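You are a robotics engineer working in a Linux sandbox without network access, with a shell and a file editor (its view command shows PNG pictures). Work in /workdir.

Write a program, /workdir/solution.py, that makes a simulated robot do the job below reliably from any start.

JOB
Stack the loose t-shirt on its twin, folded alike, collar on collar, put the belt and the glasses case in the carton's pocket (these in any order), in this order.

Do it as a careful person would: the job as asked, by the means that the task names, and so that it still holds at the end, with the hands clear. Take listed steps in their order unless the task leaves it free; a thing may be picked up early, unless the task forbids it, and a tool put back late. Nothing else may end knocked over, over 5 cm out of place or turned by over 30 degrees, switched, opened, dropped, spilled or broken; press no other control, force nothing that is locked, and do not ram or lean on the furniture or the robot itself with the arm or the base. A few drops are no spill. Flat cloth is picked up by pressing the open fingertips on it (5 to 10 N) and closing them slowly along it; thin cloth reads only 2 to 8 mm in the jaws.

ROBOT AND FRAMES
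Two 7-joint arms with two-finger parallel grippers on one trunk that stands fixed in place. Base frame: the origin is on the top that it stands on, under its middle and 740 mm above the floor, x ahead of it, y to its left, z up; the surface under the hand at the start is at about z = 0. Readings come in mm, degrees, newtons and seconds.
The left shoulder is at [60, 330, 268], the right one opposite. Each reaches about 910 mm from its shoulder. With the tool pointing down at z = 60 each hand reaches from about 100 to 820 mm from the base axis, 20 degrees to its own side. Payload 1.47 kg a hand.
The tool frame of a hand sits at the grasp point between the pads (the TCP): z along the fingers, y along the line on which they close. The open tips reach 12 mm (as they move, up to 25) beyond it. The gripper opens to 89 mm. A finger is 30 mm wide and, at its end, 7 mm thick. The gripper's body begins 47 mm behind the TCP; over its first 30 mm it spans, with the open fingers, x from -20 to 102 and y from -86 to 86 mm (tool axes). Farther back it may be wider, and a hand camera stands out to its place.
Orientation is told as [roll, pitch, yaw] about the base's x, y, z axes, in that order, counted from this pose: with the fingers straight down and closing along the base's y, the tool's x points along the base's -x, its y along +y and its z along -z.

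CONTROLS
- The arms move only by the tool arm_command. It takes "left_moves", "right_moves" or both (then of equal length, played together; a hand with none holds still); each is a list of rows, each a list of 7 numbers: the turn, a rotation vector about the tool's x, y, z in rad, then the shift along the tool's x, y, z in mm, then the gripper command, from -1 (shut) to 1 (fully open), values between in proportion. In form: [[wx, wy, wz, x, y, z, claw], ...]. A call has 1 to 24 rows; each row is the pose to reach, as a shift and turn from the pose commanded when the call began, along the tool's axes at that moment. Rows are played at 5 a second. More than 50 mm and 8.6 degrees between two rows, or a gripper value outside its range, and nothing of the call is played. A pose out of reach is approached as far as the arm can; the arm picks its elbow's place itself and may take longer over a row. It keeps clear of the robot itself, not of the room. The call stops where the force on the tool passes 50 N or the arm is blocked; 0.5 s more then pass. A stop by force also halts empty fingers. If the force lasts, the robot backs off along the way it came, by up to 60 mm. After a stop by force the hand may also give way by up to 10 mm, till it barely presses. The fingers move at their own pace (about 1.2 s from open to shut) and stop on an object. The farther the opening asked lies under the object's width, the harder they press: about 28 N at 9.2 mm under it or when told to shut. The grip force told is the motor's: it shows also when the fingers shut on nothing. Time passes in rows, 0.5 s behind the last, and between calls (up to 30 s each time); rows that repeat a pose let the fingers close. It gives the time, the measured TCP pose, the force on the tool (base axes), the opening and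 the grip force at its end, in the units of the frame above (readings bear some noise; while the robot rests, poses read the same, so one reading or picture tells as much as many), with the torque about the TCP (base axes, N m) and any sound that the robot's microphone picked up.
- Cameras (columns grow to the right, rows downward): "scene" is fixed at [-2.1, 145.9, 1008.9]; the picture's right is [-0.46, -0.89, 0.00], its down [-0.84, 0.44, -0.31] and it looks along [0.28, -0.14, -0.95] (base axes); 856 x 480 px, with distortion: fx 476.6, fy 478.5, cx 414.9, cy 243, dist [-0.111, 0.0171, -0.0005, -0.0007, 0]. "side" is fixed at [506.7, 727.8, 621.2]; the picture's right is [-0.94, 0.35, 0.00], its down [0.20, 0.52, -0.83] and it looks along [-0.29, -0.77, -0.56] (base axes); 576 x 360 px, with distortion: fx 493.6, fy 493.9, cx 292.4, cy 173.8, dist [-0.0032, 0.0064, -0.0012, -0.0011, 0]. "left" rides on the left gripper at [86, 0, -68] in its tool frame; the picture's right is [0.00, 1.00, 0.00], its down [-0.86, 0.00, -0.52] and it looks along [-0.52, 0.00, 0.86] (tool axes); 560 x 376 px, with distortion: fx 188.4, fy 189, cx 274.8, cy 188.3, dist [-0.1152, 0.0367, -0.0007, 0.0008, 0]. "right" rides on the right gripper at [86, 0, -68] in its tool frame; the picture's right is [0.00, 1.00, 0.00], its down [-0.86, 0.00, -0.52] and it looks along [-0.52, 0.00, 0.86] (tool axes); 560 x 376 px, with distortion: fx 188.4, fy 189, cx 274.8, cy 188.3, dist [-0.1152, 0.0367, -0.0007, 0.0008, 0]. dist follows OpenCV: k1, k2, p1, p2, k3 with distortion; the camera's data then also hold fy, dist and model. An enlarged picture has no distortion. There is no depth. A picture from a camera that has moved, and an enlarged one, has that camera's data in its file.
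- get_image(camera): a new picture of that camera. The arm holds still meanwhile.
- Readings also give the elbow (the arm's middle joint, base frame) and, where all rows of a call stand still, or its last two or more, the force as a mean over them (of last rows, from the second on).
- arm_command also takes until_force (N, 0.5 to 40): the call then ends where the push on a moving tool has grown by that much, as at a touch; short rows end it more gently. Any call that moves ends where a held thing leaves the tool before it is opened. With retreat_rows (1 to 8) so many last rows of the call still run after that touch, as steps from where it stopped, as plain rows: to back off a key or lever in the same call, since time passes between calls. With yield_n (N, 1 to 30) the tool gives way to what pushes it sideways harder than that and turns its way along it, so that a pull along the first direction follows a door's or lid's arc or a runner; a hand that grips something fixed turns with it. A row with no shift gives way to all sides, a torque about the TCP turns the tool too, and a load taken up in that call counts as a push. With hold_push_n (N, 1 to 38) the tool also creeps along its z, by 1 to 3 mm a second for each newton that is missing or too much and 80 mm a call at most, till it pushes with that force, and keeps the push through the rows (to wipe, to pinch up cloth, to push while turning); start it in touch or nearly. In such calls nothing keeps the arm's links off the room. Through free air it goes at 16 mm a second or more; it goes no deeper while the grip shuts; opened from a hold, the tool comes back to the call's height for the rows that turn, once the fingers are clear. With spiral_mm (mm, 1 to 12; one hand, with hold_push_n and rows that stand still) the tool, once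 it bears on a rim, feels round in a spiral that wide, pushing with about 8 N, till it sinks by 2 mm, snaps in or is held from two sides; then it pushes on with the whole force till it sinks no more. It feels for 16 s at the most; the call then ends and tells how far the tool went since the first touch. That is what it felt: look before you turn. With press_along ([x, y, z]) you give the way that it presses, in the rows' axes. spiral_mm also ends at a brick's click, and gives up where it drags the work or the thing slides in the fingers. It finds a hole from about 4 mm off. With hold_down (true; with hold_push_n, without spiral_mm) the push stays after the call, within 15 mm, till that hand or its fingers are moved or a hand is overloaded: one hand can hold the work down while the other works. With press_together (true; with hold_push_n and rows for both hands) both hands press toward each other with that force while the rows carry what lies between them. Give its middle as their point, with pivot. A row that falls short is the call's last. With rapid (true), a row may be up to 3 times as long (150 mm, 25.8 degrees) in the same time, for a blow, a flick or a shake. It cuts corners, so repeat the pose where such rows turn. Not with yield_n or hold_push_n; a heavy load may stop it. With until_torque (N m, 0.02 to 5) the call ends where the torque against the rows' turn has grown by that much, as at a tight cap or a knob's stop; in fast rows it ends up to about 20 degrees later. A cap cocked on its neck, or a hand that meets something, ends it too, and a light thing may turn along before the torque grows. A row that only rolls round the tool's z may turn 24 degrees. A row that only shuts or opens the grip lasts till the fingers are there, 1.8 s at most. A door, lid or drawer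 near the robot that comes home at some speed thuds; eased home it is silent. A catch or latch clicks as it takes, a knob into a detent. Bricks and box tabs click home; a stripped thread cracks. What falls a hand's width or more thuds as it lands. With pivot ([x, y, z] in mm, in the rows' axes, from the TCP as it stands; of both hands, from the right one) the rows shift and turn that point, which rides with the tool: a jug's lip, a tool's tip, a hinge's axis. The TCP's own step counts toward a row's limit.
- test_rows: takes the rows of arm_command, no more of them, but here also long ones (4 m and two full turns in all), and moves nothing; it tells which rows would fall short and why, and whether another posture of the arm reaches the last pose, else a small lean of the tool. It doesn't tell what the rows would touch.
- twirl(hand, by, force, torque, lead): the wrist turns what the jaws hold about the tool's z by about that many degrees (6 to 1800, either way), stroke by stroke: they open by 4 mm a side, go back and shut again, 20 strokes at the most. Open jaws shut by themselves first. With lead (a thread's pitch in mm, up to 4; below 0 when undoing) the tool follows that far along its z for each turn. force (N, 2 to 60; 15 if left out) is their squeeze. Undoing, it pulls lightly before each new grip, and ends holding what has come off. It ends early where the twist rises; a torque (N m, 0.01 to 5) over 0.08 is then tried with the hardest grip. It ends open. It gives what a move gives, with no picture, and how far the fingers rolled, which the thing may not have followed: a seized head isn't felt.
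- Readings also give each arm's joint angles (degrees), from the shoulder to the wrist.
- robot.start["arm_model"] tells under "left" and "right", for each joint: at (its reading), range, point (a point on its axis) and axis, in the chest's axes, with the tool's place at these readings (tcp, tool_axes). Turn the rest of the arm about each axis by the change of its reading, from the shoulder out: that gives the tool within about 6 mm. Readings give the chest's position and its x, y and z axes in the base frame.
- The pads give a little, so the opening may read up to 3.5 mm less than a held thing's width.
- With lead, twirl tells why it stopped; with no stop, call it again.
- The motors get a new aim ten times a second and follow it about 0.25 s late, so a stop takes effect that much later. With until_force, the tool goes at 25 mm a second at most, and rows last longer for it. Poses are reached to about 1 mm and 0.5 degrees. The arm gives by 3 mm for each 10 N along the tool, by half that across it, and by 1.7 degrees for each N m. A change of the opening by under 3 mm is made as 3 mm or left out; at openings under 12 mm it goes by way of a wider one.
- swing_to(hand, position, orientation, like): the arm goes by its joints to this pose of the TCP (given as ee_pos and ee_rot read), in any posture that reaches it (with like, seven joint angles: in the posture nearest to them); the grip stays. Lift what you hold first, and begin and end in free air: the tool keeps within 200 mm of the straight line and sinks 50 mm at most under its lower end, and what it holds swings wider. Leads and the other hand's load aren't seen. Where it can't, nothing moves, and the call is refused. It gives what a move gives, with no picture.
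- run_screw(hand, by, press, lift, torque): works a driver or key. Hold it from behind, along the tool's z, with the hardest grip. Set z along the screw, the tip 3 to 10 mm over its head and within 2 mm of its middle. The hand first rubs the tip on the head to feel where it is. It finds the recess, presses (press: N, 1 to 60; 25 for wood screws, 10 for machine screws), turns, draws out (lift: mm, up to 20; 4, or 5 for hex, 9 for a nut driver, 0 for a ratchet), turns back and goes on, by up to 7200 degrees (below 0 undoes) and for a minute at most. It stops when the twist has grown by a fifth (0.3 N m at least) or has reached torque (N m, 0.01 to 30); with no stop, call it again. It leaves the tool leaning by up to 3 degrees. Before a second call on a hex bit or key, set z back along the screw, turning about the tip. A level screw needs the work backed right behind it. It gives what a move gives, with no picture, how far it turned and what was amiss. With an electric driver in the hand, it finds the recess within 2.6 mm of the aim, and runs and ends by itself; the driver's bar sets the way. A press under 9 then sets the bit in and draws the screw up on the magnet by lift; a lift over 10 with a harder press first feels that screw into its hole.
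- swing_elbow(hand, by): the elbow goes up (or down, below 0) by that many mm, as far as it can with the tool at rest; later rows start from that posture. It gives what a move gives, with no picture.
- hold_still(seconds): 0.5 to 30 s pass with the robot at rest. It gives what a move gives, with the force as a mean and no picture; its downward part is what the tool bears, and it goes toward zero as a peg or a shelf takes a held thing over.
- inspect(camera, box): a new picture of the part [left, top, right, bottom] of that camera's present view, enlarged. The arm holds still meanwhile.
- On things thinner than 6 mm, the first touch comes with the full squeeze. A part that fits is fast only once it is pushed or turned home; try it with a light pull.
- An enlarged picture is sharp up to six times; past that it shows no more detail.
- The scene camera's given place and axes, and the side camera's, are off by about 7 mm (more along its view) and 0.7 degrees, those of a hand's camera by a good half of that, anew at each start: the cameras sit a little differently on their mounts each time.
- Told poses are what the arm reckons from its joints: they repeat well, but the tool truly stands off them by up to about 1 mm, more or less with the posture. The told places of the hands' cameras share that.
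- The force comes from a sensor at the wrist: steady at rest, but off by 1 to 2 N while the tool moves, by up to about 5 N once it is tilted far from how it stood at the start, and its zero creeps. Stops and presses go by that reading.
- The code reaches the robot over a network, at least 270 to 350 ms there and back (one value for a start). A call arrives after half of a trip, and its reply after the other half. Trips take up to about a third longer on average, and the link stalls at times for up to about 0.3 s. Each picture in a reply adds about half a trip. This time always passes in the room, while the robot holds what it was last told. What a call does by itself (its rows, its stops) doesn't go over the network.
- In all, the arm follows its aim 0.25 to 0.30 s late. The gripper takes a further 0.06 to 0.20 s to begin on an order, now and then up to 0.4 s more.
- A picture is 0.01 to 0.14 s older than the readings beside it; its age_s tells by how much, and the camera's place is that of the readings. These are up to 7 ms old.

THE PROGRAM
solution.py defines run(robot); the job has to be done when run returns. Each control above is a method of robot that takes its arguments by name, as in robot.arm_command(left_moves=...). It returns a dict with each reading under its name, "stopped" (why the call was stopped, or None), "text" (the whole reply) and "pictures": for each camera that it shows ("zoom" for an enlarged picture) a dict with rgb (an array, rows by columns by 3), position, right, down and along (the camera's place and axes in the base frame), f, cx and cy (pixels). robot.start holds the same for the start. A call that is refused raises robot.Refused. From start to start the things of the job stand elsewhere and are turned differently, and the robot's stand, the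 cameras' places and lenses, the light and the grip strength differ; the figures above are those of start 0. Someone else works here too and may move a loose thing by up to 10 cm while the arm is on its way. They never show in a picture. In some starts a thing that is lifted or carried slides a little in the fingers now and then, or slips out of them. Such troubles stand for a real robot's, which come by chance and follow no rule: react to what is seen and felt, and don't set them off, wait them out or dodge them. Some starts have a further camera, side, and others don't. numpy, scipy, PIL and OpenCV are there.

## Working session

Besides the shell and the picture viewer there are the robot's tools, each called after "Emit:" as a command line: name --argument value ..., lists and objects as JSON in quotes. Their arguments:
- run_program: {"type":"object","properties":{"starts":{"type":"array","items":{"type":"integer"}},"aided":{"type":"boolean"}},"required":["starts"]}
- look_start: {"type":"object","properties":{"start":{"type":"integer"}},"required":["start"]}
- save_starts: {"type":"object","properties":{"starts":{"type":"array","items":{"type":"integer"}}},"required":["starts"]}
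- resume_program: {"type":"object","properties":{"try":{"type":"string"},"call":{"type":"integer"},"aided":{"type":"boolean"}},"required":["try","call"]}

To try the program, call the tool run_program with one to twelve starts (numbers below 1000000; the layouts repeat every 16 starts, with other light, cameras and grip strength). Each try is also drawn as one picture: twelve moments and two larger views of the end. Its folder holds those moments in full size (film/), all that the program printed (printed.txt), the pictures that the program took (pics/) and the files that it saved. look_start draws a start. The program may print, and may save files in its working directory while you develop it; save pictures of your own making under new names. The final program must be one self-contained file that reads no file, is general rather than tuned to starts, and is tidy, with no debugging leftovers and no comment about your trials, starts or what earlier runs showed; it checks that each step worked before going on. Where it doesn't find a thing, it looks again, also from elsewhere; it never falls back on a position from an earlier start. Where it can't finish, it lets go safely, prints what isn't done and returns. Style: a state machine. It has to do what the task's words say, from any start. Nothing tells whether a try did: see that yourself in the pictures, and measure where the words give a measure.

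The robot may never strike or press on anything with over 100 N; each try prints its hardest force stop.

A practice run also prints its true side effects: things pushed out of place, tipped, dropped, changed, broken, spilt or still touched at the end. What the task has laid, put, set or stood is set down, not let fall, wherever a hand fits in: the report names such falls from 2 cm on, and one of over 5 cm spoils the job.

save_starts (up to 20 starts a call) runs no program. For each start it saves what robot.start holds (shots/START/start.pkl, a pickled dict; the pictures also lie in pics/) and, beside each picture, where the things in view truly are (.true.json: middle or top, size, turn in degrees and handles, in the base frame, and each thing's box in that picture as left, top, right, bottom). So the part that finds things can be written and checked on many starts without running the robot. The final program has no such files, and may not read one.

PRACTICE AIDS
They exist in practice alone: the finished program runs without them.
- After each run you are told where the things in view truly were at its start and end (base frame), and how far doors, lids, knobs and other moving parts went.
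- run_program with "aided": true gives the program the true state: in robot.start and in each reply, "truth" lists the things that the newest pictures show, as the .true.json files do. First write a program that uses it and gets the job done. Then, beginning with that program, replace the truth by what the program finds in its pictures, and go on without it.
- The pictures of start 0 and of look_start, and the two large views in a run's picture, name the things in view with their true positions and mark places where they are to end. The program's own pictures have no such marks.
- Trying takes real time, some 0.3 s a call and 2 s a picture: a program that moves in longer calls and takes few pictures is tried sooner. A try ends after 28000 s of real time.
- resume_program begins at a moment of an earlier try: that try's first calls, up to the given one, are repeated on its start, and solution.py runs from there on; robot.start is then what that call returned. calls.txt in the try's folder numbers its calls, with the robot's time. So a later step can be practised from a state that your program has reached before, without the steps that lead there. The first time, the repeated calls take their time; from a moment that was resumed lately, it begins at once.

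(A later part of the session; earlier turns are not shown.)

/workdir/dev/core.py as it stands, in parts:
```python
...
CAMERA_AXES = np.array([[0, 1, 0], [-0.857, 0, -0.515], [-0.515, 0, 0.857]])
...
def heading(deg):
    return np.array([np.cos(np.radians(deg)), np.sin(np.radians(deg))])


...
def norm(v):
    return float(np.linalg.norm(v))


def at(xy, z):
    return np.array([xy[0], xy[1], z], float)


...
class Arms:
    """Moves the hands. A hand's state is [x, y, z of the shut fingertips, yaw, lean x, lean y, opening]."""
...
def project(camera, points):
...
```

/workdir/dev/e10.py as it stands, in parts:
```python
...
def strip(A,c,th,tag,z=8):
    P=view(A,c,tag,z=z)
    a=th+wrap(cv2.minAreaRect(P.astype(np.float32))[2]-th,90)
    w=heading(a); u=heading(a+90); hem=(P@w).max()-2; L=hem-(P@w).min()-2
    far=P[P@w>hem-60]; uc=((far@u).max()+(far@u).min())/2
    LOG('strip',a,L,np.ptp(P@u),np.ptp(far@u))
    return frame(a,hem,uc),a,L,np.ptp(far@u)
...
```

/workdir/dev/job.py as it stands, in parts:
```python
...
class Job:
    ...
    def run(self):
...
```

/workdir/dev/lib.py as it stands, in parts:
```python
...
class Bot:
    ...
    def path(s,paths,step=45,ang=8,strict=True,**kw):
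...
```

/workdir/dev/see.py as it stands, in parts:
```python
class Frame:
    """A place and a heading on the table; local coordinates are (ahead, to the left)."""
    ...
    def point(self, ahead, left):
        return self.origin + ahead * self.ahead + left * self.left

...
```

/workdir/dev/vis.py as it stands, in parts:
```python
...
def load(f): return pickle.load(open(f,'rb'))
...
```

```bash
cd /workdir && cat > dev/mock2.py <<'E'
import sys,os,pickle,numpy as np,cv2
from scipy.spatial.transform import Rotation as R
n=int(sys.argv[1]); os.makedirs('/tmp/m/x_start%d'%n,exist_ok=True); os.chdir('/tmp/m/x_start%d'%n); open('log.txt','w')
sys.path.insert(0,'/workdir'); import solution as S
D=np.diag([-1.,1,-1]); off=300 if n%16 in(8,11) else 0
def rect(c,a,l,w): F=S.Frame(c,a); return [F.point(i*l/2,j*w/2) for i,j in((1,1),(1,-1),(-1,-1),(-1,1))]
class M:
    class Refused(Exception): pass
    def __init__(s):
        s.start=pickle.load(open('/workdir/shots/%d/start.pkl'%(n%16),'rb'))
        s.r={k:v for k,v in s.start.items() if k not in('pictures','truth','arm_model')}; s.r['text']=''; s.r['stopped']=None
        s.shirt=[np.array(p)+(500,-100+off) for p in[(90,-80),(80,50),(-30,110),(-85,70),(-80,-60)]]; s.C=np.array([440.,230+off]); s.case=((200,150+off),20); s.belt=(100,160+off); s.done=set(); s.job=None
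    def state(s):
        f=sys._getframe(); N=[]
        while f:
            N.append(f.f_code.co_name)
            if f.f_code.co_name=='run' and 'self' in f.f_locals: s.job=f.f_locals['self']
            f=f.f_back
        return N
    def arm_command(s,**kw):
        N=s.state(); j=s.job
        for h in('left','right'):
            m=kw.get(h+'_moves')
            if not m: continue
            m=np.array(m); assert len(m)<=24
            z=np.vstack([np.zeros(7),m]); assert np.linalg.norm(np.diff(z[:,3:6],axis=0),axis=1).max()<50
            A=R.from_euler('xyz',s.r[h+'_ee_rot'],degrees=True).as_matrix()@D
            s.r[h+'_ee_pos']=(np.array(s.r[h+'_ee_pos'])+A@m[-1,3:6]-(A[:,2]*kw.get('hold_push_n',0)*0)).tolist()
            s.r[h+'_ee_rot']=R.from_matrix(A@R.from_rotvec(m[-1,:3]).as_matrix()@D).as_euler('xyz',degrees=True).tolist()
            s.r[h+'_opening']=round(max(52 if 'grasp' in N or 'stow' in N else 3,(m[-1,6]+1)*44.4),1); s.r[h+'_contact_force']=[0,-1 if h=='left' else 1,0]
        def sh(c,a,l,r,L=435): F=S.Frame(c,a); s.shirt=[F.point(*p) for p in[(0,l),(0,-r),(-270,-r),(-290,-r-(40 if r>150 else 0)),(-400,-r-(40 if r>150 else 0)),(-L,-50),(-L,50),(-400,l+(40 if l>150 else 0)),(-290,l+(40 if l>150 else 0)),(-270,l)]]
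        if 'spread' in N: s.shirt=[np.array(p)+(0,j.lane) for p in[(580,150),(530,-160),(350,-170),(290,-220),(310,230),(360,180)]]
        if 'flatten' in N: a=np.clip(-j.lane/10,-20,20); sh((600,j.lane+4.4*a),a,159,159)
        if 'fold_first_side' in N: sh((635,j.line),0,*[95,159][::j.side])
        if 'fold_second_side' in N: sh((635,j.line),0,92,90)
        if 'fold_in_half' in N: s.shirt=rect((315,j.line),0,225,182)
        if 'stack' in N: s.shirt=None
        if 'slide_carton' in N and 'let_go' in N: s.C=np.array(s.r['left_ee_pos'][:2])+(0,160)
        if 'stow' in N:
            if j.name=='belt': s.belt=s.C+(-68,-119)
            else: s.case=(s.C+(62,-119),0)
        s.r['time_s']+=len(kw.get('right_moves') or kw.get('left_moves'))*.2+.9
        return dict(s.r)
    def test_rows(s,**k): return dict(text='every row is in reach')
    def swing_to(s,hand,position,orientation,like=None):
        s.r[hand+'_ee_pos']=position; s.r[hand+'_ee_rot']=orientation; return dict(s.r)
    def hold_still(s,**k): return dict(s.r)
    def draw(s,f,W,H):
        A=R.from_euler('xyz',s.r['left_ee_rot'],degrees=True).as_matrix()@D; ax=S.CAMERA_AXES@A.T
        c=dict(position=np.array(s.r['left_ee_pos'])+A@S.CAMERA_AT,right=ax[0],down=ax[1],along=ax[2],f=f,cx=W/2,cy=H/2)
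        im=np.full((H,W,3),150,np.uint8)
        def poly(P,z,col): cv2.fillPoly(im,[(S.project(c,[S.at(p,z) for p in P])*16).astype(np.int32)],col,shift=4)
        poly(rect(s.C,0,281,324),45,(100,77,56)); poly(rect(s.C+(0,42),0,219,181),20,(140,100,33)); poly(rect((340,-565+off),0,316,190),25,(55,68,62))
        if s.shirt is not None: poly(s.shirt,4,(140,100,33))
        poly(rect(*s.case,125,50),22,(55,100,106)); poly([np.array(s.belt)+27*S.heading(a) for a in range(0,360,20)],15,(70,54,49))
        return dict(c,rgb=im)
    def inspect(s,camera,box): assert box[2]>box[0] and box[3]>box[1]; return dict(s.r,pictures={'zoom':s.draw(400,1190,800)})
    def get_image(s,camera): return dict(s.r,pictures={camera:s.draw(188,560,376)})
S.Arms.arrived=lambda s,h:True
S.run(M()); L=open('log.txt').readlines()
print(' '.join(l[3:].strip() for l in L if l.startswith('==')),len(L)); print(''.join([l for l in L if l.startswith(('TROUBLE','room'))]+L[-int(os.environ.get('N',2)):])[:3000])
E
for s in 0 8 2 1; do python3 dev/mock2.py $s; done
```

```text
survey calibrate find_room read_shirt spread read_shirt flatten read_shirt fold_first_side read_shirt fold_second_side read_shirt fold_in_half read_shirt fetch_carton stack check_stack return_carton find_thing approach grasp stow check_pocket find_thing approach grasp stow check_pocket finish 164
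room -468.0 68.0 -197.0 1 -57.0 bias [0.0, 0.0, 0.0] [0.5, 42.3] [218.9, 181.9]
== finish
115 arm_c t=221 l[380,440,325] F[0,-1,0] o88.0 j[66,-21,-37,122,-13,76,-146] r[380,-470,330] F[0,1,0] o40.0 j[57,-19,-18,117,-6,82,-140] 

survey calibrate find_room read_shirt spread read_shirt flatten read_shirt fold_first_side read_shirt fold_second_side read_shirt fold_in_half read_shirt fetch_carton read_shirt fetch_carton stack check_stack return_carton return_carton find_thing approach grasp stow check_pocket find_thing approach grasp stow check_pocket finish 186
room -168.0 368.0 97.0 -1 0 bias [0.0, -0.2, 0.4] [-0.5, 41.8] [218.9, 182.9]
== finish
133 arm_c t=257 l[380,440,325] F[0,-1,0] o88.0 j[-86,-15,-3,123,-1,72,92] r[380,-470,329] F[0,1,0] o40.0 j[28,9,12,91,-2,81,-139] 

survey calibrate find_room read_shirt spread read_shirt flatten read_shirt fold_first_side read_shirt fold_second_side read_shirt fold_in_half read_shirt fetch_carton stack check_stack return_carton find_thing approach grasp stow check_pocket find_thing approach grasp stow check_pocket finish 168
room -468.0 68.0 -197.0 1 -57.0 bias [0.0, 0.0, 0.0] [0.5, 42.3] [218.9, 181.9]
== finish
119 arm_c t=228 l[380,440,325] F[0,-1,0] o88.0 j[-93,-18,32,113,10,83,117] r[380,-470,331] F[0,1,0] o40.0 j[36,-8,4,118,1,70,-140] 

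survey calibrate find_room read_shirt spread read_shirt flatten read_shirt fold_first_side read_shirt fold_second_side read_shirt fold_in_half read_shirt fetch_carton stack check_stack return_carton find_thing approach grasp stow check_pocket find_thing approach grasp stow check_pocket finish 190
room -468.0 68.0 -197.0 1 -57.0 bias [0.0, 0.0, 0.0] [0.5, 42.3] [218.9, 181.9]
== finish
141 arm_c t=260 l[380,440,325] F[0,-1,0] o88.0 j[-88,-15,-1,124,0,71,91] r[380,-470,330] F[0,1,0] o40.0 j[46,7,5,91,-1,82,-129] 
/workdir/dev/mock2.py:52: RuntimeWarning: invalid value encountered in cast
  def poly(P,z,col): cv2.fillPoly(im,[(S.project(c,[S.at(p,z) for p in P])*16).astype(np.int32)],col,shift=4)
/workdir/dev/mock2.py:52: RuntimeWarning: invalid value encountered in cast
  def poly(P,z,col): cv2.fillPoly(im,[(S.project(c,[S.at(p,z) for p in P])*16).astype(np.int32)],col,shift=4)
/workdir/dev/mock2.py:52: RuntimeWarning: invalid value encountered in cast
  def poly(P,z,col): cv2.fillPoly(im,[(S.project(c,[S.at(p,z) for p in P])*16).astype(np.int32)],col,shift=4)
/workdir/dev/mock2.py:52: RuntimeWarning: invalid value encountered in cast
  def poly(P,z,col): cv2.fillPoly(im,[(S.project(c,[S.at(p,z) for p in P])*16).astype(np.int32)],col,shift=4)
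```

Emit:
run_program --starts '[128,129,130,131,132,133,134,135,136,137,138,139]' --aided true

```text
start 128: the program ran to its end; ended at 402 s after 166 calls; force stops 0; side effects: none; picture: runs/014_start128/film.png
truly, at the start (base frame, mm): yellow t-shirt middle [536.0, -81.0, 30.0], its own corners (two of the hem, then the upper outer ends) [[505.0, -103.0, 7.0], [533.0, -100.0, 1.0], [609.0, -153.0, 1.0], [488.0, 11.0, 1.0]], the middle of its top edge [573.0, -47.0, 1.0], 21% lying open; belt middle [129.0, 42.0, 13.0], turned -114.0 degrees; carton's pocket top [446.0, 108.0, 4.0], turned -88.0 degrees; glasses case middle [225.0, 121.0, 18.0], turned 17.0 degrees; folded yellow t-shirt middle [437.0, 269.0, 14.0], turned -88.0 degrees; returns carton middle [441.0, 227.0, 23.0], turned -88.0 degrees; scrap tray middle [378.0, 517.0, 20.0], turned -90.0 degrees; little bottle middle [456.0, -501.0, 39.0], turned -120.0 degrees; little bottle middle [324.0, -497.0, 39.0], turned -45.0 degrees; soap middle [390.0, -525.0, 28.0], turned -82.0 degrees
truly, at the end (base frame, mm): yellow t-shirt middle [382.0, 218.0, 38.0], its own corners (two of the hem, then the upper outer ends) [[419.0, 97.0, 21.0], [316.0, 42.0, 54.0], [435.0, 239.0, 26.0], [432.0, 320.0, 26.0]], the middle of its top edge [519.0, 288.0, 26.0], 37% lying open; belt middle [129.0, 42.0, 13.0], turned -114.0 degrees; carton's pocket top [444.0, 109.0, 4.0], turned -88.0 degrees; glasses case middle [513.0, 114.0, 22.0], turned 92.0 degrees; folded yellow t-shirt middle [436.0, 270.0, 14.0], turned -89.0 degrees; returns carton middle [440.0, 228.0, 23.0], turned -88.0 degrees; scrap tray middle [378.0, 517.0, 20.0], turned -90.0 degrees; little bottle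 middle [324.0, -497.0, 39.0], turned -45.0 degrees; little bottle middle [456.0, -501.0, 39.0], turned -120.0 degrees; soap middle [390.0, -525.0, 28.0], turned -82.0 degrees; nail brush middle [324.0, -565.0, 35.0], turned -96.0 degrees; little bottle middle [456.0, -565.0, 39.0], turned -95.0 degrees; soap middle [390.0, -605.0, 28.0], turned -96.0 degrees; little bottle middle [456.0, -629.0, 39.0], turned -70.0 degrees; gift box middle [338.0, -565.0, 17.0], turned 0.0 degrees; blue roller middle [398.0, 654.0, 40.0], turned -90.0 degrees
check_stack: found nothing from any lookout
stow: the glasses case does not go into the pocket
check_pocket: found nothing from any lookout
check_pocket: found nothing from any lookout
check_pocket: found nothing from any lookout
check_pocket: found nothing from any lookout
check_pocket: found nothing from any lookout

start 129: the program ran to its end; ended at 482 s after 201 calls; force stops 0; side effects: ret pile was pushed out of place; ret carton was pushed out of place; ret case is still touched; ret carton is still touched; picture: runs/014_start129/film.png
truly, at the start (base frame, mm): yellow t-shirt middle [431.0, 84.0, 30.0], its own corners (two of the hem, then the upper outer ends) [[404.0, 58.0, 8.0], [431.0, 65.0, 1.0], [514.0, 23.0, 1.0], [371.0, 170.0, 1.0]], the middle of its top edge [463.0, 123.0, 1.0], 22% lying open; belt middle [192.0, 356.0, 13.0], turned -164.0 degrees; carton's pocket top [463.0, 307.0, 4.0], turned -92.0 degrees; glasses case middle [209.0, 522.0, 18.0], turned 22.0 degrees; thumb nut middle [311.0, 985.0, 70.0], turned -90.0 degrees; little bottle middle [324.0, -297.0, 39.0], turned -45.0 degrees
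truly, at the end (base frame, mm): yellow t-shirt middle [228.0, 437.0, 213.0], its own corners (two of the hem, then the upper outer ends) [[239.0, 329.0, 196.0], [325.0, 434.0, 261.0], [253.0, 432.0, 228.0], [249.0, 507.0, 203.0]], the middle of its top edge [329.0, 486.0, 256.0], 24% lying open; belt middle [192.0, 356.0, 13.0], turned -164.0 degrees; carton's pocket top [318.0, 313.0, 238.0], turned -90.0 degrees; glasses case middle [343.0, 318.0, 281.0], turned -90.0 degrees; returns carton middle [307.0, 433.0, 242.0], turned -90.0 degrees; folded yellow t-shirt middle [293.0, 468.0, 219.0], turned -85.0 degrees; little bottle middle [456.0, -429.0, 39.0], turned -70.0 degrees; soap middle [390.0, -405.0, 28.0], turned -96.0 degrees; nail brush middle [324.0, -365.0, 35.0], turned -96.0 degrees; little bottle middle [456.0, -365.0, 39.0], turned -95.0 degrees; soap middle [390.0, -325.0, 28.0], turned -82.0 degrees; little bottle middle [324.0, -297.0, 39.0], turned -45.0 degrees; little bottle middle [456.0, -301.0, 39.0], turned -120.0 degrees; gift box middle [338.0, -365.0, 17.0], turned 0.0 degrees; pink towel middle [339.0, -646.0, 4.0], its own corners [[188.0, -502.0, 3.0], [196.0, -780.0, 7.0], [487.0, -793.0, 3.0], [487.0, -497.0, 3.0]], 97% lying open
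check_pocket: found nothing from any lookout
check_pocket: found nothing from any lookout
check_pocket: found nothing from any lookout
check_pocket: found nothing from any lookout
check_pocket: found nothing from any lookout

start 130: the program ran to its end; ended at 402 s after 158 calls; force stops 0; side effects: none; picture: runs/014_start130/film.png
truly, at the start (base frame, mm): yellow t-shirt middle [463.0, -113.0, 30.0], its own corners (two of the hem, then the upper outer ends) [[428.0, -128.0, 7.0], [455.0, -131.0, 1.0], [516.0, -202.0, 1.0], [440.0, -12.0, 1.0]], the middle of its top edge [507.0, -90.0, 1.0], 21% lying open; belt middle [243.0, 125.0, 13.0], turned -174.0 degrees; carton's pocket top [433.0, 116.0, 4.0], turned -90.0 degrees; glasses case middle [176.0, 239.0, 18.0], turned 157.0 degrees; folded yellow t-shirt middle [431.0, 277.0, 14.0], turned -91.0 degrees; returns carton middle [433.0, 235.0, 23.0], turned -90.0 degrees; scrap tray middle [378.0, 517.0, 20.0], turned -90.0 degrees
truly, at the end (base frame, mm): yellow t-shirt middle [429.0, 281.0, 41.0], its own corners (two of the hem, then the upper outer ends) [[494.0, 320.0, 38.0], [502.0, 208.0, 32.0], [448.0, 282.0, 30.0], [478.0, 361.0, 30.0]], the middle of its top edge [538.0, 281.0, 26.0], 29% lying open; belt middle [243.0, 125.0, 13.0], turned -174.0 degrees; carton's pocket top [433.0, 116.0, 4.0], turned -90.0 degrees; glasses case middle [176.0, 239.0, 18.0], turned 157.0 degrees; little bottle middle [324.0, -497.0, 39.0], turned -45.0 degrees; little bottle middle [456.0, -501.0, 39.0], turned -120.0 degrees; soap middle [390.0, -525.0, 28.0], turned -82.0 degrees; nail brush middle [324.0, -565.0, 35.0], turned -96.0 degrees; little bottle middle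 [456.0, -565.0, 39.0], turned -95.0 degrees; soap middle [390.0, -605.0, 28.0], turned -96.0 degrees; little bottle middle [456.0, -629.0, 39.0], turned -70.0 degrees; gift box middle [338.0, -565.0, 17.0], turned 0.0 degrees; folded yellow t-shirt middle [431.0, 277.0, 14.0], turned -91.0 degrees; returns carton middle [433.0, 235.0, 23.0], turned -90.0 degrees
approach: the glasses case is out of reach
approach: the glasses case is out of reach
approach: the glasses case is out of reach
approach: the glasses case is out of reach
approach: the glasses case is out of reach

start 131: the program ran to its end; ended at 395 s after 165 calls; force stops 0; side effects: glasses case was let fall 2 cm into its place; picture: runs/014_start131/film.png
truly, at the start (base frame, mm): yellow t-shirt middle [456.0, -105.0, 30.0], its own corners (two of the hem, then the upper outer ends) [[419.0, -113.0, 7.0], [446.0, -121.0, 1.0], [495.0, -200.0, 1.0], [448.0, -1.0, 1.0]], the middle of its top edge [503.0, -88.0, 1.0], 21% lying open; belt middle [217.0, 68.0, 13.0], turned 11.0 degrees; carton's pocket top [457.0, 116.0, 4.0], turned -91.0 degrees; glasses case middle [80.0, 150.0, 18.0], turned -31.0 degrees; returns carton middle [460.0, 235.0, 23.0], turned -91.0 degrees; folded yellow t-shirt middle [458.0, 277.0, 14.0], turned -92.0 degrees; scrap tray middle [328.0, 517.0, 20.0], turned -90.0 degrees
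truly, at the end (base frame, mm): yellow t-shirt middle [395.0, 254.0, 44.0], its own corners (two of the hem, then the upper outer ends) [[529.0, 318.0, 28.0], [331.0, 253.0, 40.0], [417.0, 263.0, 33.0], [299.0, 212.0, 1.0]], the middle of its top edge [482.0, 197.0, 41.0], 29% lying open; belt middle [217.0, 68.0, 13.0], turned 11.0 degrees; carton's pocket top [457.0, 113.0, 4.0], turned -92.0 degrees; glasses case middle [514.0, 111.0, 22.0], turned 88.0 degrees; folded yellow t-shirt middle [459.0, 275.0, 14.0], turned -92.0 degrees; returns carton middle [460.0, 232.0, 23.0], turned -92.0 degrees; little bottle middle [406.0, -501.0, 39.0], turned -120.0 degrees; scrap tray middle [328.0, 517.0, 20.0], turned -90.0 degrees; soap middle [340.0, -525.0, 28.0], turned -82.0 degrees; little bottle middle [406.0, -565.0, 39.0], turned -95.0 degrees; little bottle middle [274.0, -497.0, 39.0], turned -45.0 degrees; nail brush middle [274.0, -565.0, 35.0], turned -96.0 degrees; soap middle [340.0, -605.0, 28.0], turned -96.0 degrees; little bottle middle [406.0, -629.0, 39.0], turned -70.0 degrees; gift box middle [288.0, -565.0, 17.0], turned 0.0 degrees; blue roller middle [348.0, 654.0, 40.0], turned -90.0 degrees
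check_stack: found nothing from any lookout
stow: the glasses case does not go into the pocket
check_pocket: found nothing from any lookout
check_pocket: found nothing from any lookout
check_pocket: found nothing from any lookout
check_pocket: found nothing from any lookout
check_pocket: found nothing from any lookout

start 132: the program ran to its end; ended at 344 s after 140 calls; force stops 0; side effects: none; picture: runs/014_start132/film.png
truly, at the start (base frame, mm): yellow t-shirt middle [518.0, -103.0, 30.0], its own corners (two of the hem, then the upper outer ends) [[482.0, -115.0, 8.0], [510.0, -120.0, 1.0], [567.0, -193.0, 1.0], [500.0, 0.0, 1.0]], the middle of its top edge [563.0, -81.0, 2.0], 21% lying open; belt middle [139.0, 177.0, 13.0], turned -34.0 degrees; carton's pocket top [453.0, 116.0, 4.0], turned -92.0 degrees; glasses case middle [231.0, 173.0, 18.0], turned 179.0 degrees; folded yellow t-shirt middle [456.0, 278.0, 14.0], turned -92.0 degrees; returns carton middle [457.0, 235.0, 23.0], turned -92.0 degrees; scrap tray middle [378.0, 517.0, 20.0], turned -90.0 degrees
truly, at the end (base frame, mm): yellow t-shirt middle [452.0, 272.0, 45.0], its own corners (two of the hem, then the upper outer ends) [[549.0, 298.0, 36.0], [541.0, 212.0, 34.0], [469.0, 245.0, 48.0], [469.0, 342.0, 46.0]], the middle of its top edge [548.0, 263.0, 28.0], 24% lying open; belt middle [385.0, 113.0, 17.0], turned -66.0 degrees; carton's pocket top [452.0, 114.0, 4.0], turned -92.0 degrees; glasses case middle [516.0, 109.0, 22.0], turned -92.0 degrees; returns carton middle [457.0, 232.0, 23.0], turned -92.0 degrees; folded yellow t-shirt middle [456.0, 275.0, 14.0], turned -93.0 degrees; little bottle middle [324.0, -497.0, 39.0],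 turned -45.0 degrees; little bottle middle [456.0, -501.0, 39.0], turned -120.0 degrees; soap middle [390.0, -525.0, 28.0], turned -82.0 degrees; nail brush middle [324.0, -565.0, 35.0], turned -96.0 degrees; little bottle middle [456.0, -565.0, 39.0], turned -95.0 degrees; soap middle [390.0, -605.0, 28.0], turned -96.0 degrees; little bottle middle [456.0, -629.0, 39.0], turned -70.0 degrees; gift box middle [338.0, -565.0, 17.0], turned 0.0 degrees; scrap tray middle [378.0, 517.0, 20.0], turned -90.0 degrees
stow: the glasses case does not go into the pocket
approach: the belt is out of reach
stow: a move ended early (out of reach)
EXC Trouble('a move ended early (out of reach)')

start 133: the program ran to its end; ended at 347 s after 140 calls; force stops 0; side effects: none; picture: runs/014_start133/film.png
truly, at the start (base frame, mm): yellow t-shirt middle [488.0, -113.0, 30.0], its own corners (two of the hem, then the upper outer ends) [[454.0, -129.0, 7.0], [481.0, -131.0, 1.0], [545.0, -199.0, 1.0], [461.0, -13.0, 1.0]], the middle of its top edge [531.0, -88.0, 1.0], 21% lying open; belt middle [227.0, 73.0, 13.0], turned -96.0 degrees; carton's pocket top [431.0, 110.0, 4.0], turned -92.0 degrees; glasses case middle [173.0, 235.0, 18.0], turned 42.0 degrees; folded yellow t-shirt middle [435.0, 272.0, 14.0], turned -93.0 degrees; returns carton middle [436.0, 229.0, 23.0], turned -92.0 degrees; scrap tray middle [378.0, 517.0, 20.0], turned -90.0 degrees
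truly, at the end (base frame, mm): yellow t-shirt middle [395.0, 256.0, 37.0], its own corners (two of the hem, then the upper outer ends) [[393.0, 160.0, 31.0], [503.0, 203.0, 26.0], [424.0, 282.0, 40.0], [449.0, 288.0, 26.0]], the middle of its top edge [505.0, 264.0, 26.0], 31% lying open; belt middle [357.0, 117.0, 17.0], turned -9.0 degrees; carton's pocket top [431.0, 112.0, 4.0], turned -92.0 degrees; glasses case middle [491.0, 110.0, 22.0], turned 89.0 degrees; little bottle middle [324.0, -497.0, 39.0], turned -45.0 degrees; little bottle middle [456.0, -501.0, 39.0], turned -120.0 degrees; soap middle [390.0, -525.0, 28.0], turned -82.0 degrees; nail brush middle [324.0, -565.0, 35.0], turned -96.0 degrees; little bottle middle [456.0, -565.0, 39.0], turned -95.0 degrees; scrap tray middle [378.0, 517.0, 20.0], turned -90.0 degrees; soap middle [390.0, -605.0, 28.0], turned -96.0 degrees; little bottle middle [456.0, -629.0, 39.0], turned -70.0 degrees; gift box middle [338.0, -565.0, 17.0], turned 0.0 degrees; blue roller middle [398.0, 654.0, 40.0], turned -90.0 degrees; folded yellow t-shirt middle [435.0, 274.0, 14.0], turned -93.0 degrees; returns carton middle [436.0, 231.0, 23.0], turned -92.0 degrees
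check_stack: a move ended early (stopped in row 2 (left hand): the held thing left the tool; the commanded pose is now the measured one)
stow: the glasses case does not go into the pocket

start 134: the program ran to its end; ended at 428 s after 172 calls; force stops 0; side effects: none; picture: runs/014_start134/film.png
truly, at the start (base frame, mm): yellow t-shirt middle [490.0, -109.0, 30.0], its own corners (two of the hem, then the upper outer ends) [[452.0, -110.0, 8.0], [476.0, -123.0, 1.0], [510.0, -210.0, 1.0], [502.0, -6.0, 1.0]], the middle of its top edge [539.0, -101.0, 1.0], 21% lying open; belt middle [187.0, 109.0, 13.0], turned -90.0 degrees; carton's pocket top [436.0, 104.0, 4.0], turned -89.0 degrees; glasses case middle [186.0, 244.0, 18.0], turned -31.0 degrees; returns carton middle [434.0, 223.0, 23.0], turned -89.0 degrees; folded yellow t-shirt middle [431.0, 266.0, 14.0], turned -90.0 degrees
truly, at the end (base frame, mm): yellow t-shirt middle [374.0, 240.0, 42.0], its own corners (two of the hem, then the upper outer ends) [[415.0, 183.0, 36.0], [316.0, 59.0, 58.0], [330.0, 195.0, 50.0], [396.0, 345.0, 27.0]], the middle of its top edge [521.0, 252.0, 26.0], 38% lying open; belt middle [187.0, 109.0, 13.0], turned -90.0 degrees; carton's pocket top [436.0, 104.0, 4.0], turned -89.0 degrees; glasses case middle [186.0, 244.0, 18.0], turned -31.0 degrees; folded yellow t-shirt middle [431.0, 266.0, 14.0], turned -90.0 degrees; returns carton middle [434.0, 223.0, 23.0], turned -89.0 degrees; little bottle middle [324.0, -497.0, 39.0], turned -45.0 degrees; little bottle middle [456.0, -501.0, 39.0], turned -120.0 degrees; soap middle [390.0, -525.0, 28.0], turned -82.0 degrees; scrap tray middle [378.0, 517.0, 20.0], turned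 -90.0 degrees; nail brush middle [324.0, -565.0, 35.0], turned -96.0 degrees; little bottle middle [456.0, -565.0, 39.0], turned -95.0 degrees; soap middle [390.0, -605.0, 28.0], turned -96.0 degrees; little bottle middle [456.0, -629.0, 39.0], turned -70.0 degrees; gift box middle [338.0, -565.0, 17.0], turned 0.0 degrees; blue roller middle [398.0, 654.0, 40.0], turned -90.0 degrees
check_stack: found nothing from any lookout
approach: the glasses case is out of reach
check_pocket: found nothing from any lookout
check_pocket: found nothing from any lookout
check_pocket: found nothing from any lookout
check_pocket: found nothing from any lookout
check_pocket: found nothing from any lookout

start 135: the program ran to its end; ended at 283 s after 105 calls; force stops 0; side effects: ret carton was pushed out of place; ret case is still touched; ret carton is still touched; picture: runs/014_start135/film.png
truly, at the start (base frame, mm): yellow t-shirt middle [506.0, -123.0, 30.0], its own corners (two of the hem, then the upper outer ends) [[470.0, -133.0, 8.0], [496.0, -139.0, 1.0], [550.0, -216.0, 1.0], [494.0, -19.0, 1.0]], the middle of its top edge [552.0, -104.0, 1.0], 22% lying open; belt middle [176.0, 89.0, 13.0], turned 110.0 degrees; carton's pocket top [507.0, 114.0, 4.0], turned -86.0 degrees; glasses case middle [225.0, 294.0, 18.0], turned 164.0 degrees; folded yellow t-shirt middle [494.0, 275.0, 14.0], turned -87.0 degrees; returns carton middle [500.0, 233.0, 23.0], turned -86.0 degrees; scrap tray middle [378.0, 517.0, 20.0], turned -90.0 degrees; blue roller middle [398.0, 654.0, 40.0], turned -90.0 degrees
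truly, at the end (base frame, mm): yellow t-shirt middle [439.0, 218.0, 71.0], its own corners (two of the hem, then the upper outer ends) [[429.0, 76.0, 54.0], [349.0, 56.0, 19.0], [494.0, 233.0, 83.0], [499.0, 313.0, 84.0]], the middle of its top edge [577.0, 285.0, 118.0], 36% lying open; belt middle [176.0, 89.0, 13.0], turned 110.0 degrees; carton's pocket top [526.0, 114.0, 75.0], turned -87.0 degrees; glasses case middle [540.0, 115.0, 100.0], turned -87.0 degrees; returns carton middle [512.0, 232.0, 87.0], turned -87.0 degrees; folded yellow t-shirt middle [510.0, 275.0, 77.0], turned -87.0 degrees; little bottle middle [324.0, -497.0, 39.0], turned -45.0 degrees; little bottle middle [456.0, -501.0, 39.0], turned -120.0 degrees; soap middle [390.0, -525.0, 28.0], turned -82.0 degrees; nail brush middle [324.0, -565.0, 35.0], turned -96.0 degrees; little bottle middle [456.0, -565.0, 39.0], turned -95.0 degrees; soap middle [390.0, -605.0, 28.0], turned -96.0 degrees; little bottle middle [456.0, -629.0, 39.0], turned -70.0 degrees; gift box middle [338.0, -565.0, 17.0], turned 0.0 degrees
check_stack: found nothing from any lookout
stow: a move ended early (out of reach)
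EXC Trouble('a move ended early (out of reach)')

start 136: the program ran to its end; ended at 349 s after 141 calls; force stops 0; side effects: ret carton was pushed out of place; ret pile was pushed out of place; ret case is still touched; ret carton is still touched; picture: runs/014_start136/film.png
truly, at the start (base frame, mm): yellow t-shirt middle [521.0, 205.0, 30.0], its own corners (two of the hem, then the upper outer ends) [[494.0, 179.0, 8.0], [521.0, 186.0, 1.0], [604.0, 144.0, 1.0], [461.0, 290.0, 1.0]], the middle of its top edge [553.0, 244.0, 1.0], 21% lying open; belt middle [141.0, 600.0, 13.0], turned 0.0 degrees; carton's pocket top [424.0, 409.0, 4.0], turned -91.0 degrees; glasses case middle [180.0, 440.0, 18.0], turned -99.0 degrees; little bottle middle [456.0, -201.0, 39.0], turned -120.0 degrees; little bottle middle [324.0, -197.0, 39.0], turned -45.0 degrees; soap middle [390.0, -225.0, 28.0], turned -82.0 degrees; little bottle middle [456.0, -265.0, 39.0], turned -95.0 degrees; nail brush middle [324.0, -265.0, 35.0], turned -96.0 degrees; soap middle [390.0, -305.0, 28.0], turned -96.0 degrees; little bottle middle [456.0, -329.0, 39.0], turned -70.0 degrees; gift box middle [338.0, -265.0, 17.0], turned 0.0 degrees
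truly, at the end (base frame, mm): yellow t-shirt middle [353.0, 26.0, 14.0], its own corners (two of the hem, then the upper outer ends) [[292.0, 105.0, 36.0], [277.0, -37.0, 20.0], [338.0, -49.0, 19.0], [309.0, 62.0, 22.0]], the middle of its top edge [221.0, 31.0, 2.0], 32% lying open; belt middle [141.0, 600.0, 13.0], turned 0.0 degrees; carton's pocket top [272.0, 317.0, 279.0], turned -88.0 degrees; glasses case middle [338.0, 319.0, 290.0], turned -90.0 degrees; returns carton middle [270.0, 436.0, 294.0], turned -88.0 degrees; folded yellow t-shirt middle [246.0, 468.0, 287.0], turned -94.0 degrees; little bottle middle [456.0, -329.0, 39.0], turned -70.0 degrees; pink towel middle [338.0, -546.0, 4.0], its own corners [[188.0, -402.0, 3.0], [196.0, -680.0, 7.0], [487.0, -693.0, 3.0], [487.0, -397.0, 3.0]], 97% lying open; soap middle [390.0, -305.0, 28.0], turned -96.0 degrees; nail brush middle [324.0, -265.0, 35.0], turned -96.0 degrees; little bottle middle [456.0, -265.0, 39.0], turned -95.0 degrees; soap middle [390.0, -225.0, 28.0], turned -82.0 degrees; gift box middle [338.0, -265.0, 17.0], turned 0.0 degrees; little bottle middle [324.0, -197.0, 39.0], turned -45.0 degrees; little bottle middle [456.0, -201.0, 39.0], turned -120.0 degrees
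fold_in_half: a move ended early (out of reach)
check_pocket: found nothing from any lookout
check_pocket: found nothing from any lookout
check_pocket: found nothing from any lookout
check_pocket: found nothing from any lookout
check_pocket: found nothing from any lookout

start 137: the program ran to its end; ended at 395 s after 163 calls; force stops 0; side effects: none; picture: runs/014_start137/film.png
truly, at the start (base frame, mm): yellow t-shirt middle [456.0, -116.0, 30.0], its own corners (two of the hem, then the upper outer ends) [[428.0, -141.0, 7.0], [455.0, -135.0, 1.0], [536.0, -180.0, 1.0], [399.0, -29.0, 1.0]], the middle of its top edge [489.0, -79.0, 1.0], 21% lying open; belt middle [193.0, 66.0, 13.0], turned -146.0 degrees; carton's pocket top [433.0, 116.0, 4.0], turned -90.0 degrees; glasses case middle [60.0, 162.0, 18.0], turned -151.0 degrees; folded yellow t-shirt middle [431.0, 277.0, 14.0], turned -91.0 degrees; returns carton middle [433.0, 235.0, 23.0], turned -90.0 degrees; scrap tray middle [378.0, 517.0, 20.0], turned -90.0 degrees
truly, at the end (base frame, mm): yellow t-shirt middle [386.0, 237.0, 41.0], its own corners (two of the hem, then the upper outer ends) [[421.0, 128.0, 30.0], [281.0, 46.0, 9.0], [425.0, 261.0, 32.0], [428.0, 295.0, 27.0]], the middle of its top edge [476.0, 274.0, 52.0], 36% lying open; belt middle [193.0, 66.0, 13.0], turned -146.0 degrees; carton's pocket top [433.0, 116.0, 4.0], turned -90.0 degrees; glasses case middle [60.0, 162.0, 18.0], turned -151.0 degrees; folded yellow t-shirt middle [431.0, 277.0, 14.0], turned -91.0 degrees; returns carton middle [433.0, 235.0, 23.0], turned -90.0 degrees; scrap tray middle [378.0, 517.0, 20.0], turned -90.0 degrees; little bottle middle [324.0,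 -497.0, 39.0], turned -45.0 degrees; little bottle middle [456.0, -501.0, 39.0], turned -120.0 degrees; soap middle [390.0, -525.0, 28.0], turned -82.0 degrees; nail brush middle [324.0, -565.0, 35.0], turned -96.0 degrees; little bottle middle [456.0, -565.0, 39.0], turned -95.0 degrees; soap middle [390.0, -605.0, 28.0], turned -96.0 degrees; little bottle middle [456.0, -629.0, 39.0], turned -70.0 degrees; gift box middle [338.0, -565.0, 17.0], turned 0.0 degrees; blue roller middle [398.0, 654.0, 40.0], turned -90.0 degrees
check_stack: found nothing from any lookout
grasp: a move ended early (stopped in row 2 (left hand): the arm was blocked (arm near the robot's body); the commanded pose is now the measured one)
check_pocket: found nothing from any lookout
check_pocket: found nothing from any lookout
check_pocket: found nothing from any lookout
check_pocket: found nothing from any lookout
check_pocket: found nothing from any lookout

start 138: the program ran to its end; ended at 395 s after 163 calls; force stops 0; side effects: ret pile was pushed out of place; ret carton was pushed out of place; ret case is still touched; ret carton is still touched; picture: runs/014_start138/film.png
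truly, at the start (base frame, mm): yellow t-shirt middle [489.0, -102.0, 30.0], its own corners (two of the hem, then the upper outer ends) [[460.0, -126.0, 8.0], [487.0, -121.0, 1.0], [567.0, -170.0, 1.0], [436.0, -13.0, 1.0]], the middle of its top edge [524.0, -66.0, 1.0], 21% lying open; belt middle [158.0, 17.0, 13.0], turned 46.0 degrees; carton's pocket top [412.0, 118.0, 4.0], turned -89.0 degrees; glasses case middle [89.0, 174.0, 18.0], turned 16.0 degrees; folded yellow t-shirt middle [407.0, 280.0, 14.0], turned -90.0 degrees; returns carton middle [410.0, 237.0, 23.0], turned -89.0 degrees; scrap tray middle [378.0, 517.0, 20.0], turned -90.0 degrees
truly, at the end (base frame, mm): yellow t-shirt middle [250.0, 517.0, 263.0], its own corners (two of the hem, then the upper outer ends) [[318.0, 544.0, 271.0], [329.0, 480.0, 276.0], [265.0, 509.0, 274.0], [272.0, 572.0, 261.0]], the middle of its top edge [350.0, 534.0, 272.0], 24% lying open; belt middle [158.0, 17.0, 13.0], turned 46.0 degrees; carton's pocket top [293.0, 320.0, 253.0], turned -95.0 degrees; glasses case middle [339.0, 319.0, 284.0], turned 90.0 degrees; returns carton middle [299.0, 440.0, 263.0], turned -95.0 degrees; folded yellow t-shirt middle [284.0, 499.0, 246.0], turned -91.0 degrees; little bottle middle [324.0, -497.0, 39.0], turned -45.0 degrees; scrap tray middle [378.0, 517.0, 20.0], turned -90.0 degrees; little bottle middle [456.0, -501.0, 39.0], turned -120.0 degrees; soap middle [390.0, -525.0, 28.0], turned -82.0 degrees; nail brush middle [324.0, -565.0, 35.0], turned -96.0 degrees; little bottle middle [456.0, -565.0, 39.0], turned -95.0 degrees; soap middle [390.0, -605.0, 28.0], turned -96.0 degrees; little bottle middle [456.0, -629.0, 39.0], turned -70.0 degrees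; gift box middle [338.0, -565.0, 17.0], turned 0.0 degrees; blue roller middle [398.0, 654.0, 40.0], turned -90.0 degrees
approach: the glasses case is out of reach
approach: the glasses case is out of reach
approach: the glasses case is out of reach
approach: the glasses case is out of reach
check_pocket: found nothing from any lookout

start 139: the program ran to its end; ended at 335 s after 132 calls; force stops 0; side effects: ret pile was pushed out of place; ret carton was pushed out of place; ret case is still touched; ret carton is still touched; picture: runs/014_start139/film.png
truly, at the start (base frame, mm): yellow t-shirt middle [429.0, 187.0, 30.0], its own corners (two of the hem, then the upper outer ends) [[392.0, 180.0, 7.0], [418.0, 172.0, 1.0], [465.0, 91.0, 1.0], [425.0, 291.0, 1.0]], the middle of its top edge [476.0, 203.0, 1.0], 21% lying open; belt middle [177.0, 378.0, 13.0], turned -170.0 degrees; carton's pocket top [420.0, 417.0, 4.0], turned -89.0 degrees; glasses case middle [78.0, 536.0, 18.0], turned -162.0 degrees; little bottle middle [456.0, -201.0, 39.0], turned -120.0 degrees; little bottle middle [324.0, -197.0, 39.0], turned -45.0 degrees; soap middle [390.0, -225.0, 28.0], turned -82.0 degrees; little bottle middle [456.0, -265.0, 39.0], turned -95.0 degrees; nail brush middle [324.0, -265.0, 35.0], turned -96.0 degrees
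truly, at the end (base frame, mm): yellow t-shirt middle [420.0, 7.0, 8.0], its own corners (two of the hem, then the upper outer ends) [[643.0, 84.0, 14.0], [633.0, -15.0, 17.0], [331.0, 6.0, 16.0], [330.0, 26.0, 16.0]], the middle of its top edge [220.0, 3.0, 2.0], 53% lying open; belt middle [177.0, 378.0, 13.0], turned -170.0 degrees; carton's pocket top [277.0, 322.0, 275.0], turned -91.0 degrees; glasses case middle [342.0, 322.0, 289.0], turned 90.0 degrees; returns carton middle [279.0, 441.0, 294.0], turned -91.0 degrees; folded yellow t-shirt middle [256.0, 485.0, 288.0], turned -92.0 degrees; little bottle middle [456.0, -329.0, 39.0], turned -70.0 degrees; pink towel middle [339.0, -546.0, 4.0], its own corners [[188.0, -402.0, 3.0], [196.0, -680.0, 7.0], [487.0, -693.0, 3.0], [487.0, -397.0, 3.0]], 97% lying open; soap middle [390.0, -305.0, 28.0], turned -96.0 degrees; nail brush middle [324.0, -265.0, 35.0], turned -96.0 degrees; little bottle middle [456.0, -265.0, 39.0], turned -95.0 degrees; soap middle [390.0, -225.0, 28.0], turned -82.0 degrees; gift box middle [338.0, -265.0, 17.0], turned 0.0 degrees; little bottle middle [324.0, -197.0, 39.0], turned -45.0 degrees; little bottle middle [456.0, -201.0, 39.0], turned -120.0 degrees
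fold_second_side: a move ended early (out of reach)
check_pocket: found nothing from any lookout
check_pocket: found nothing from any lookout
check_pocket: found nothing from any lookout
check_pocket: found nothing from any lookout
check_pocket: found nothing from any lookout
```

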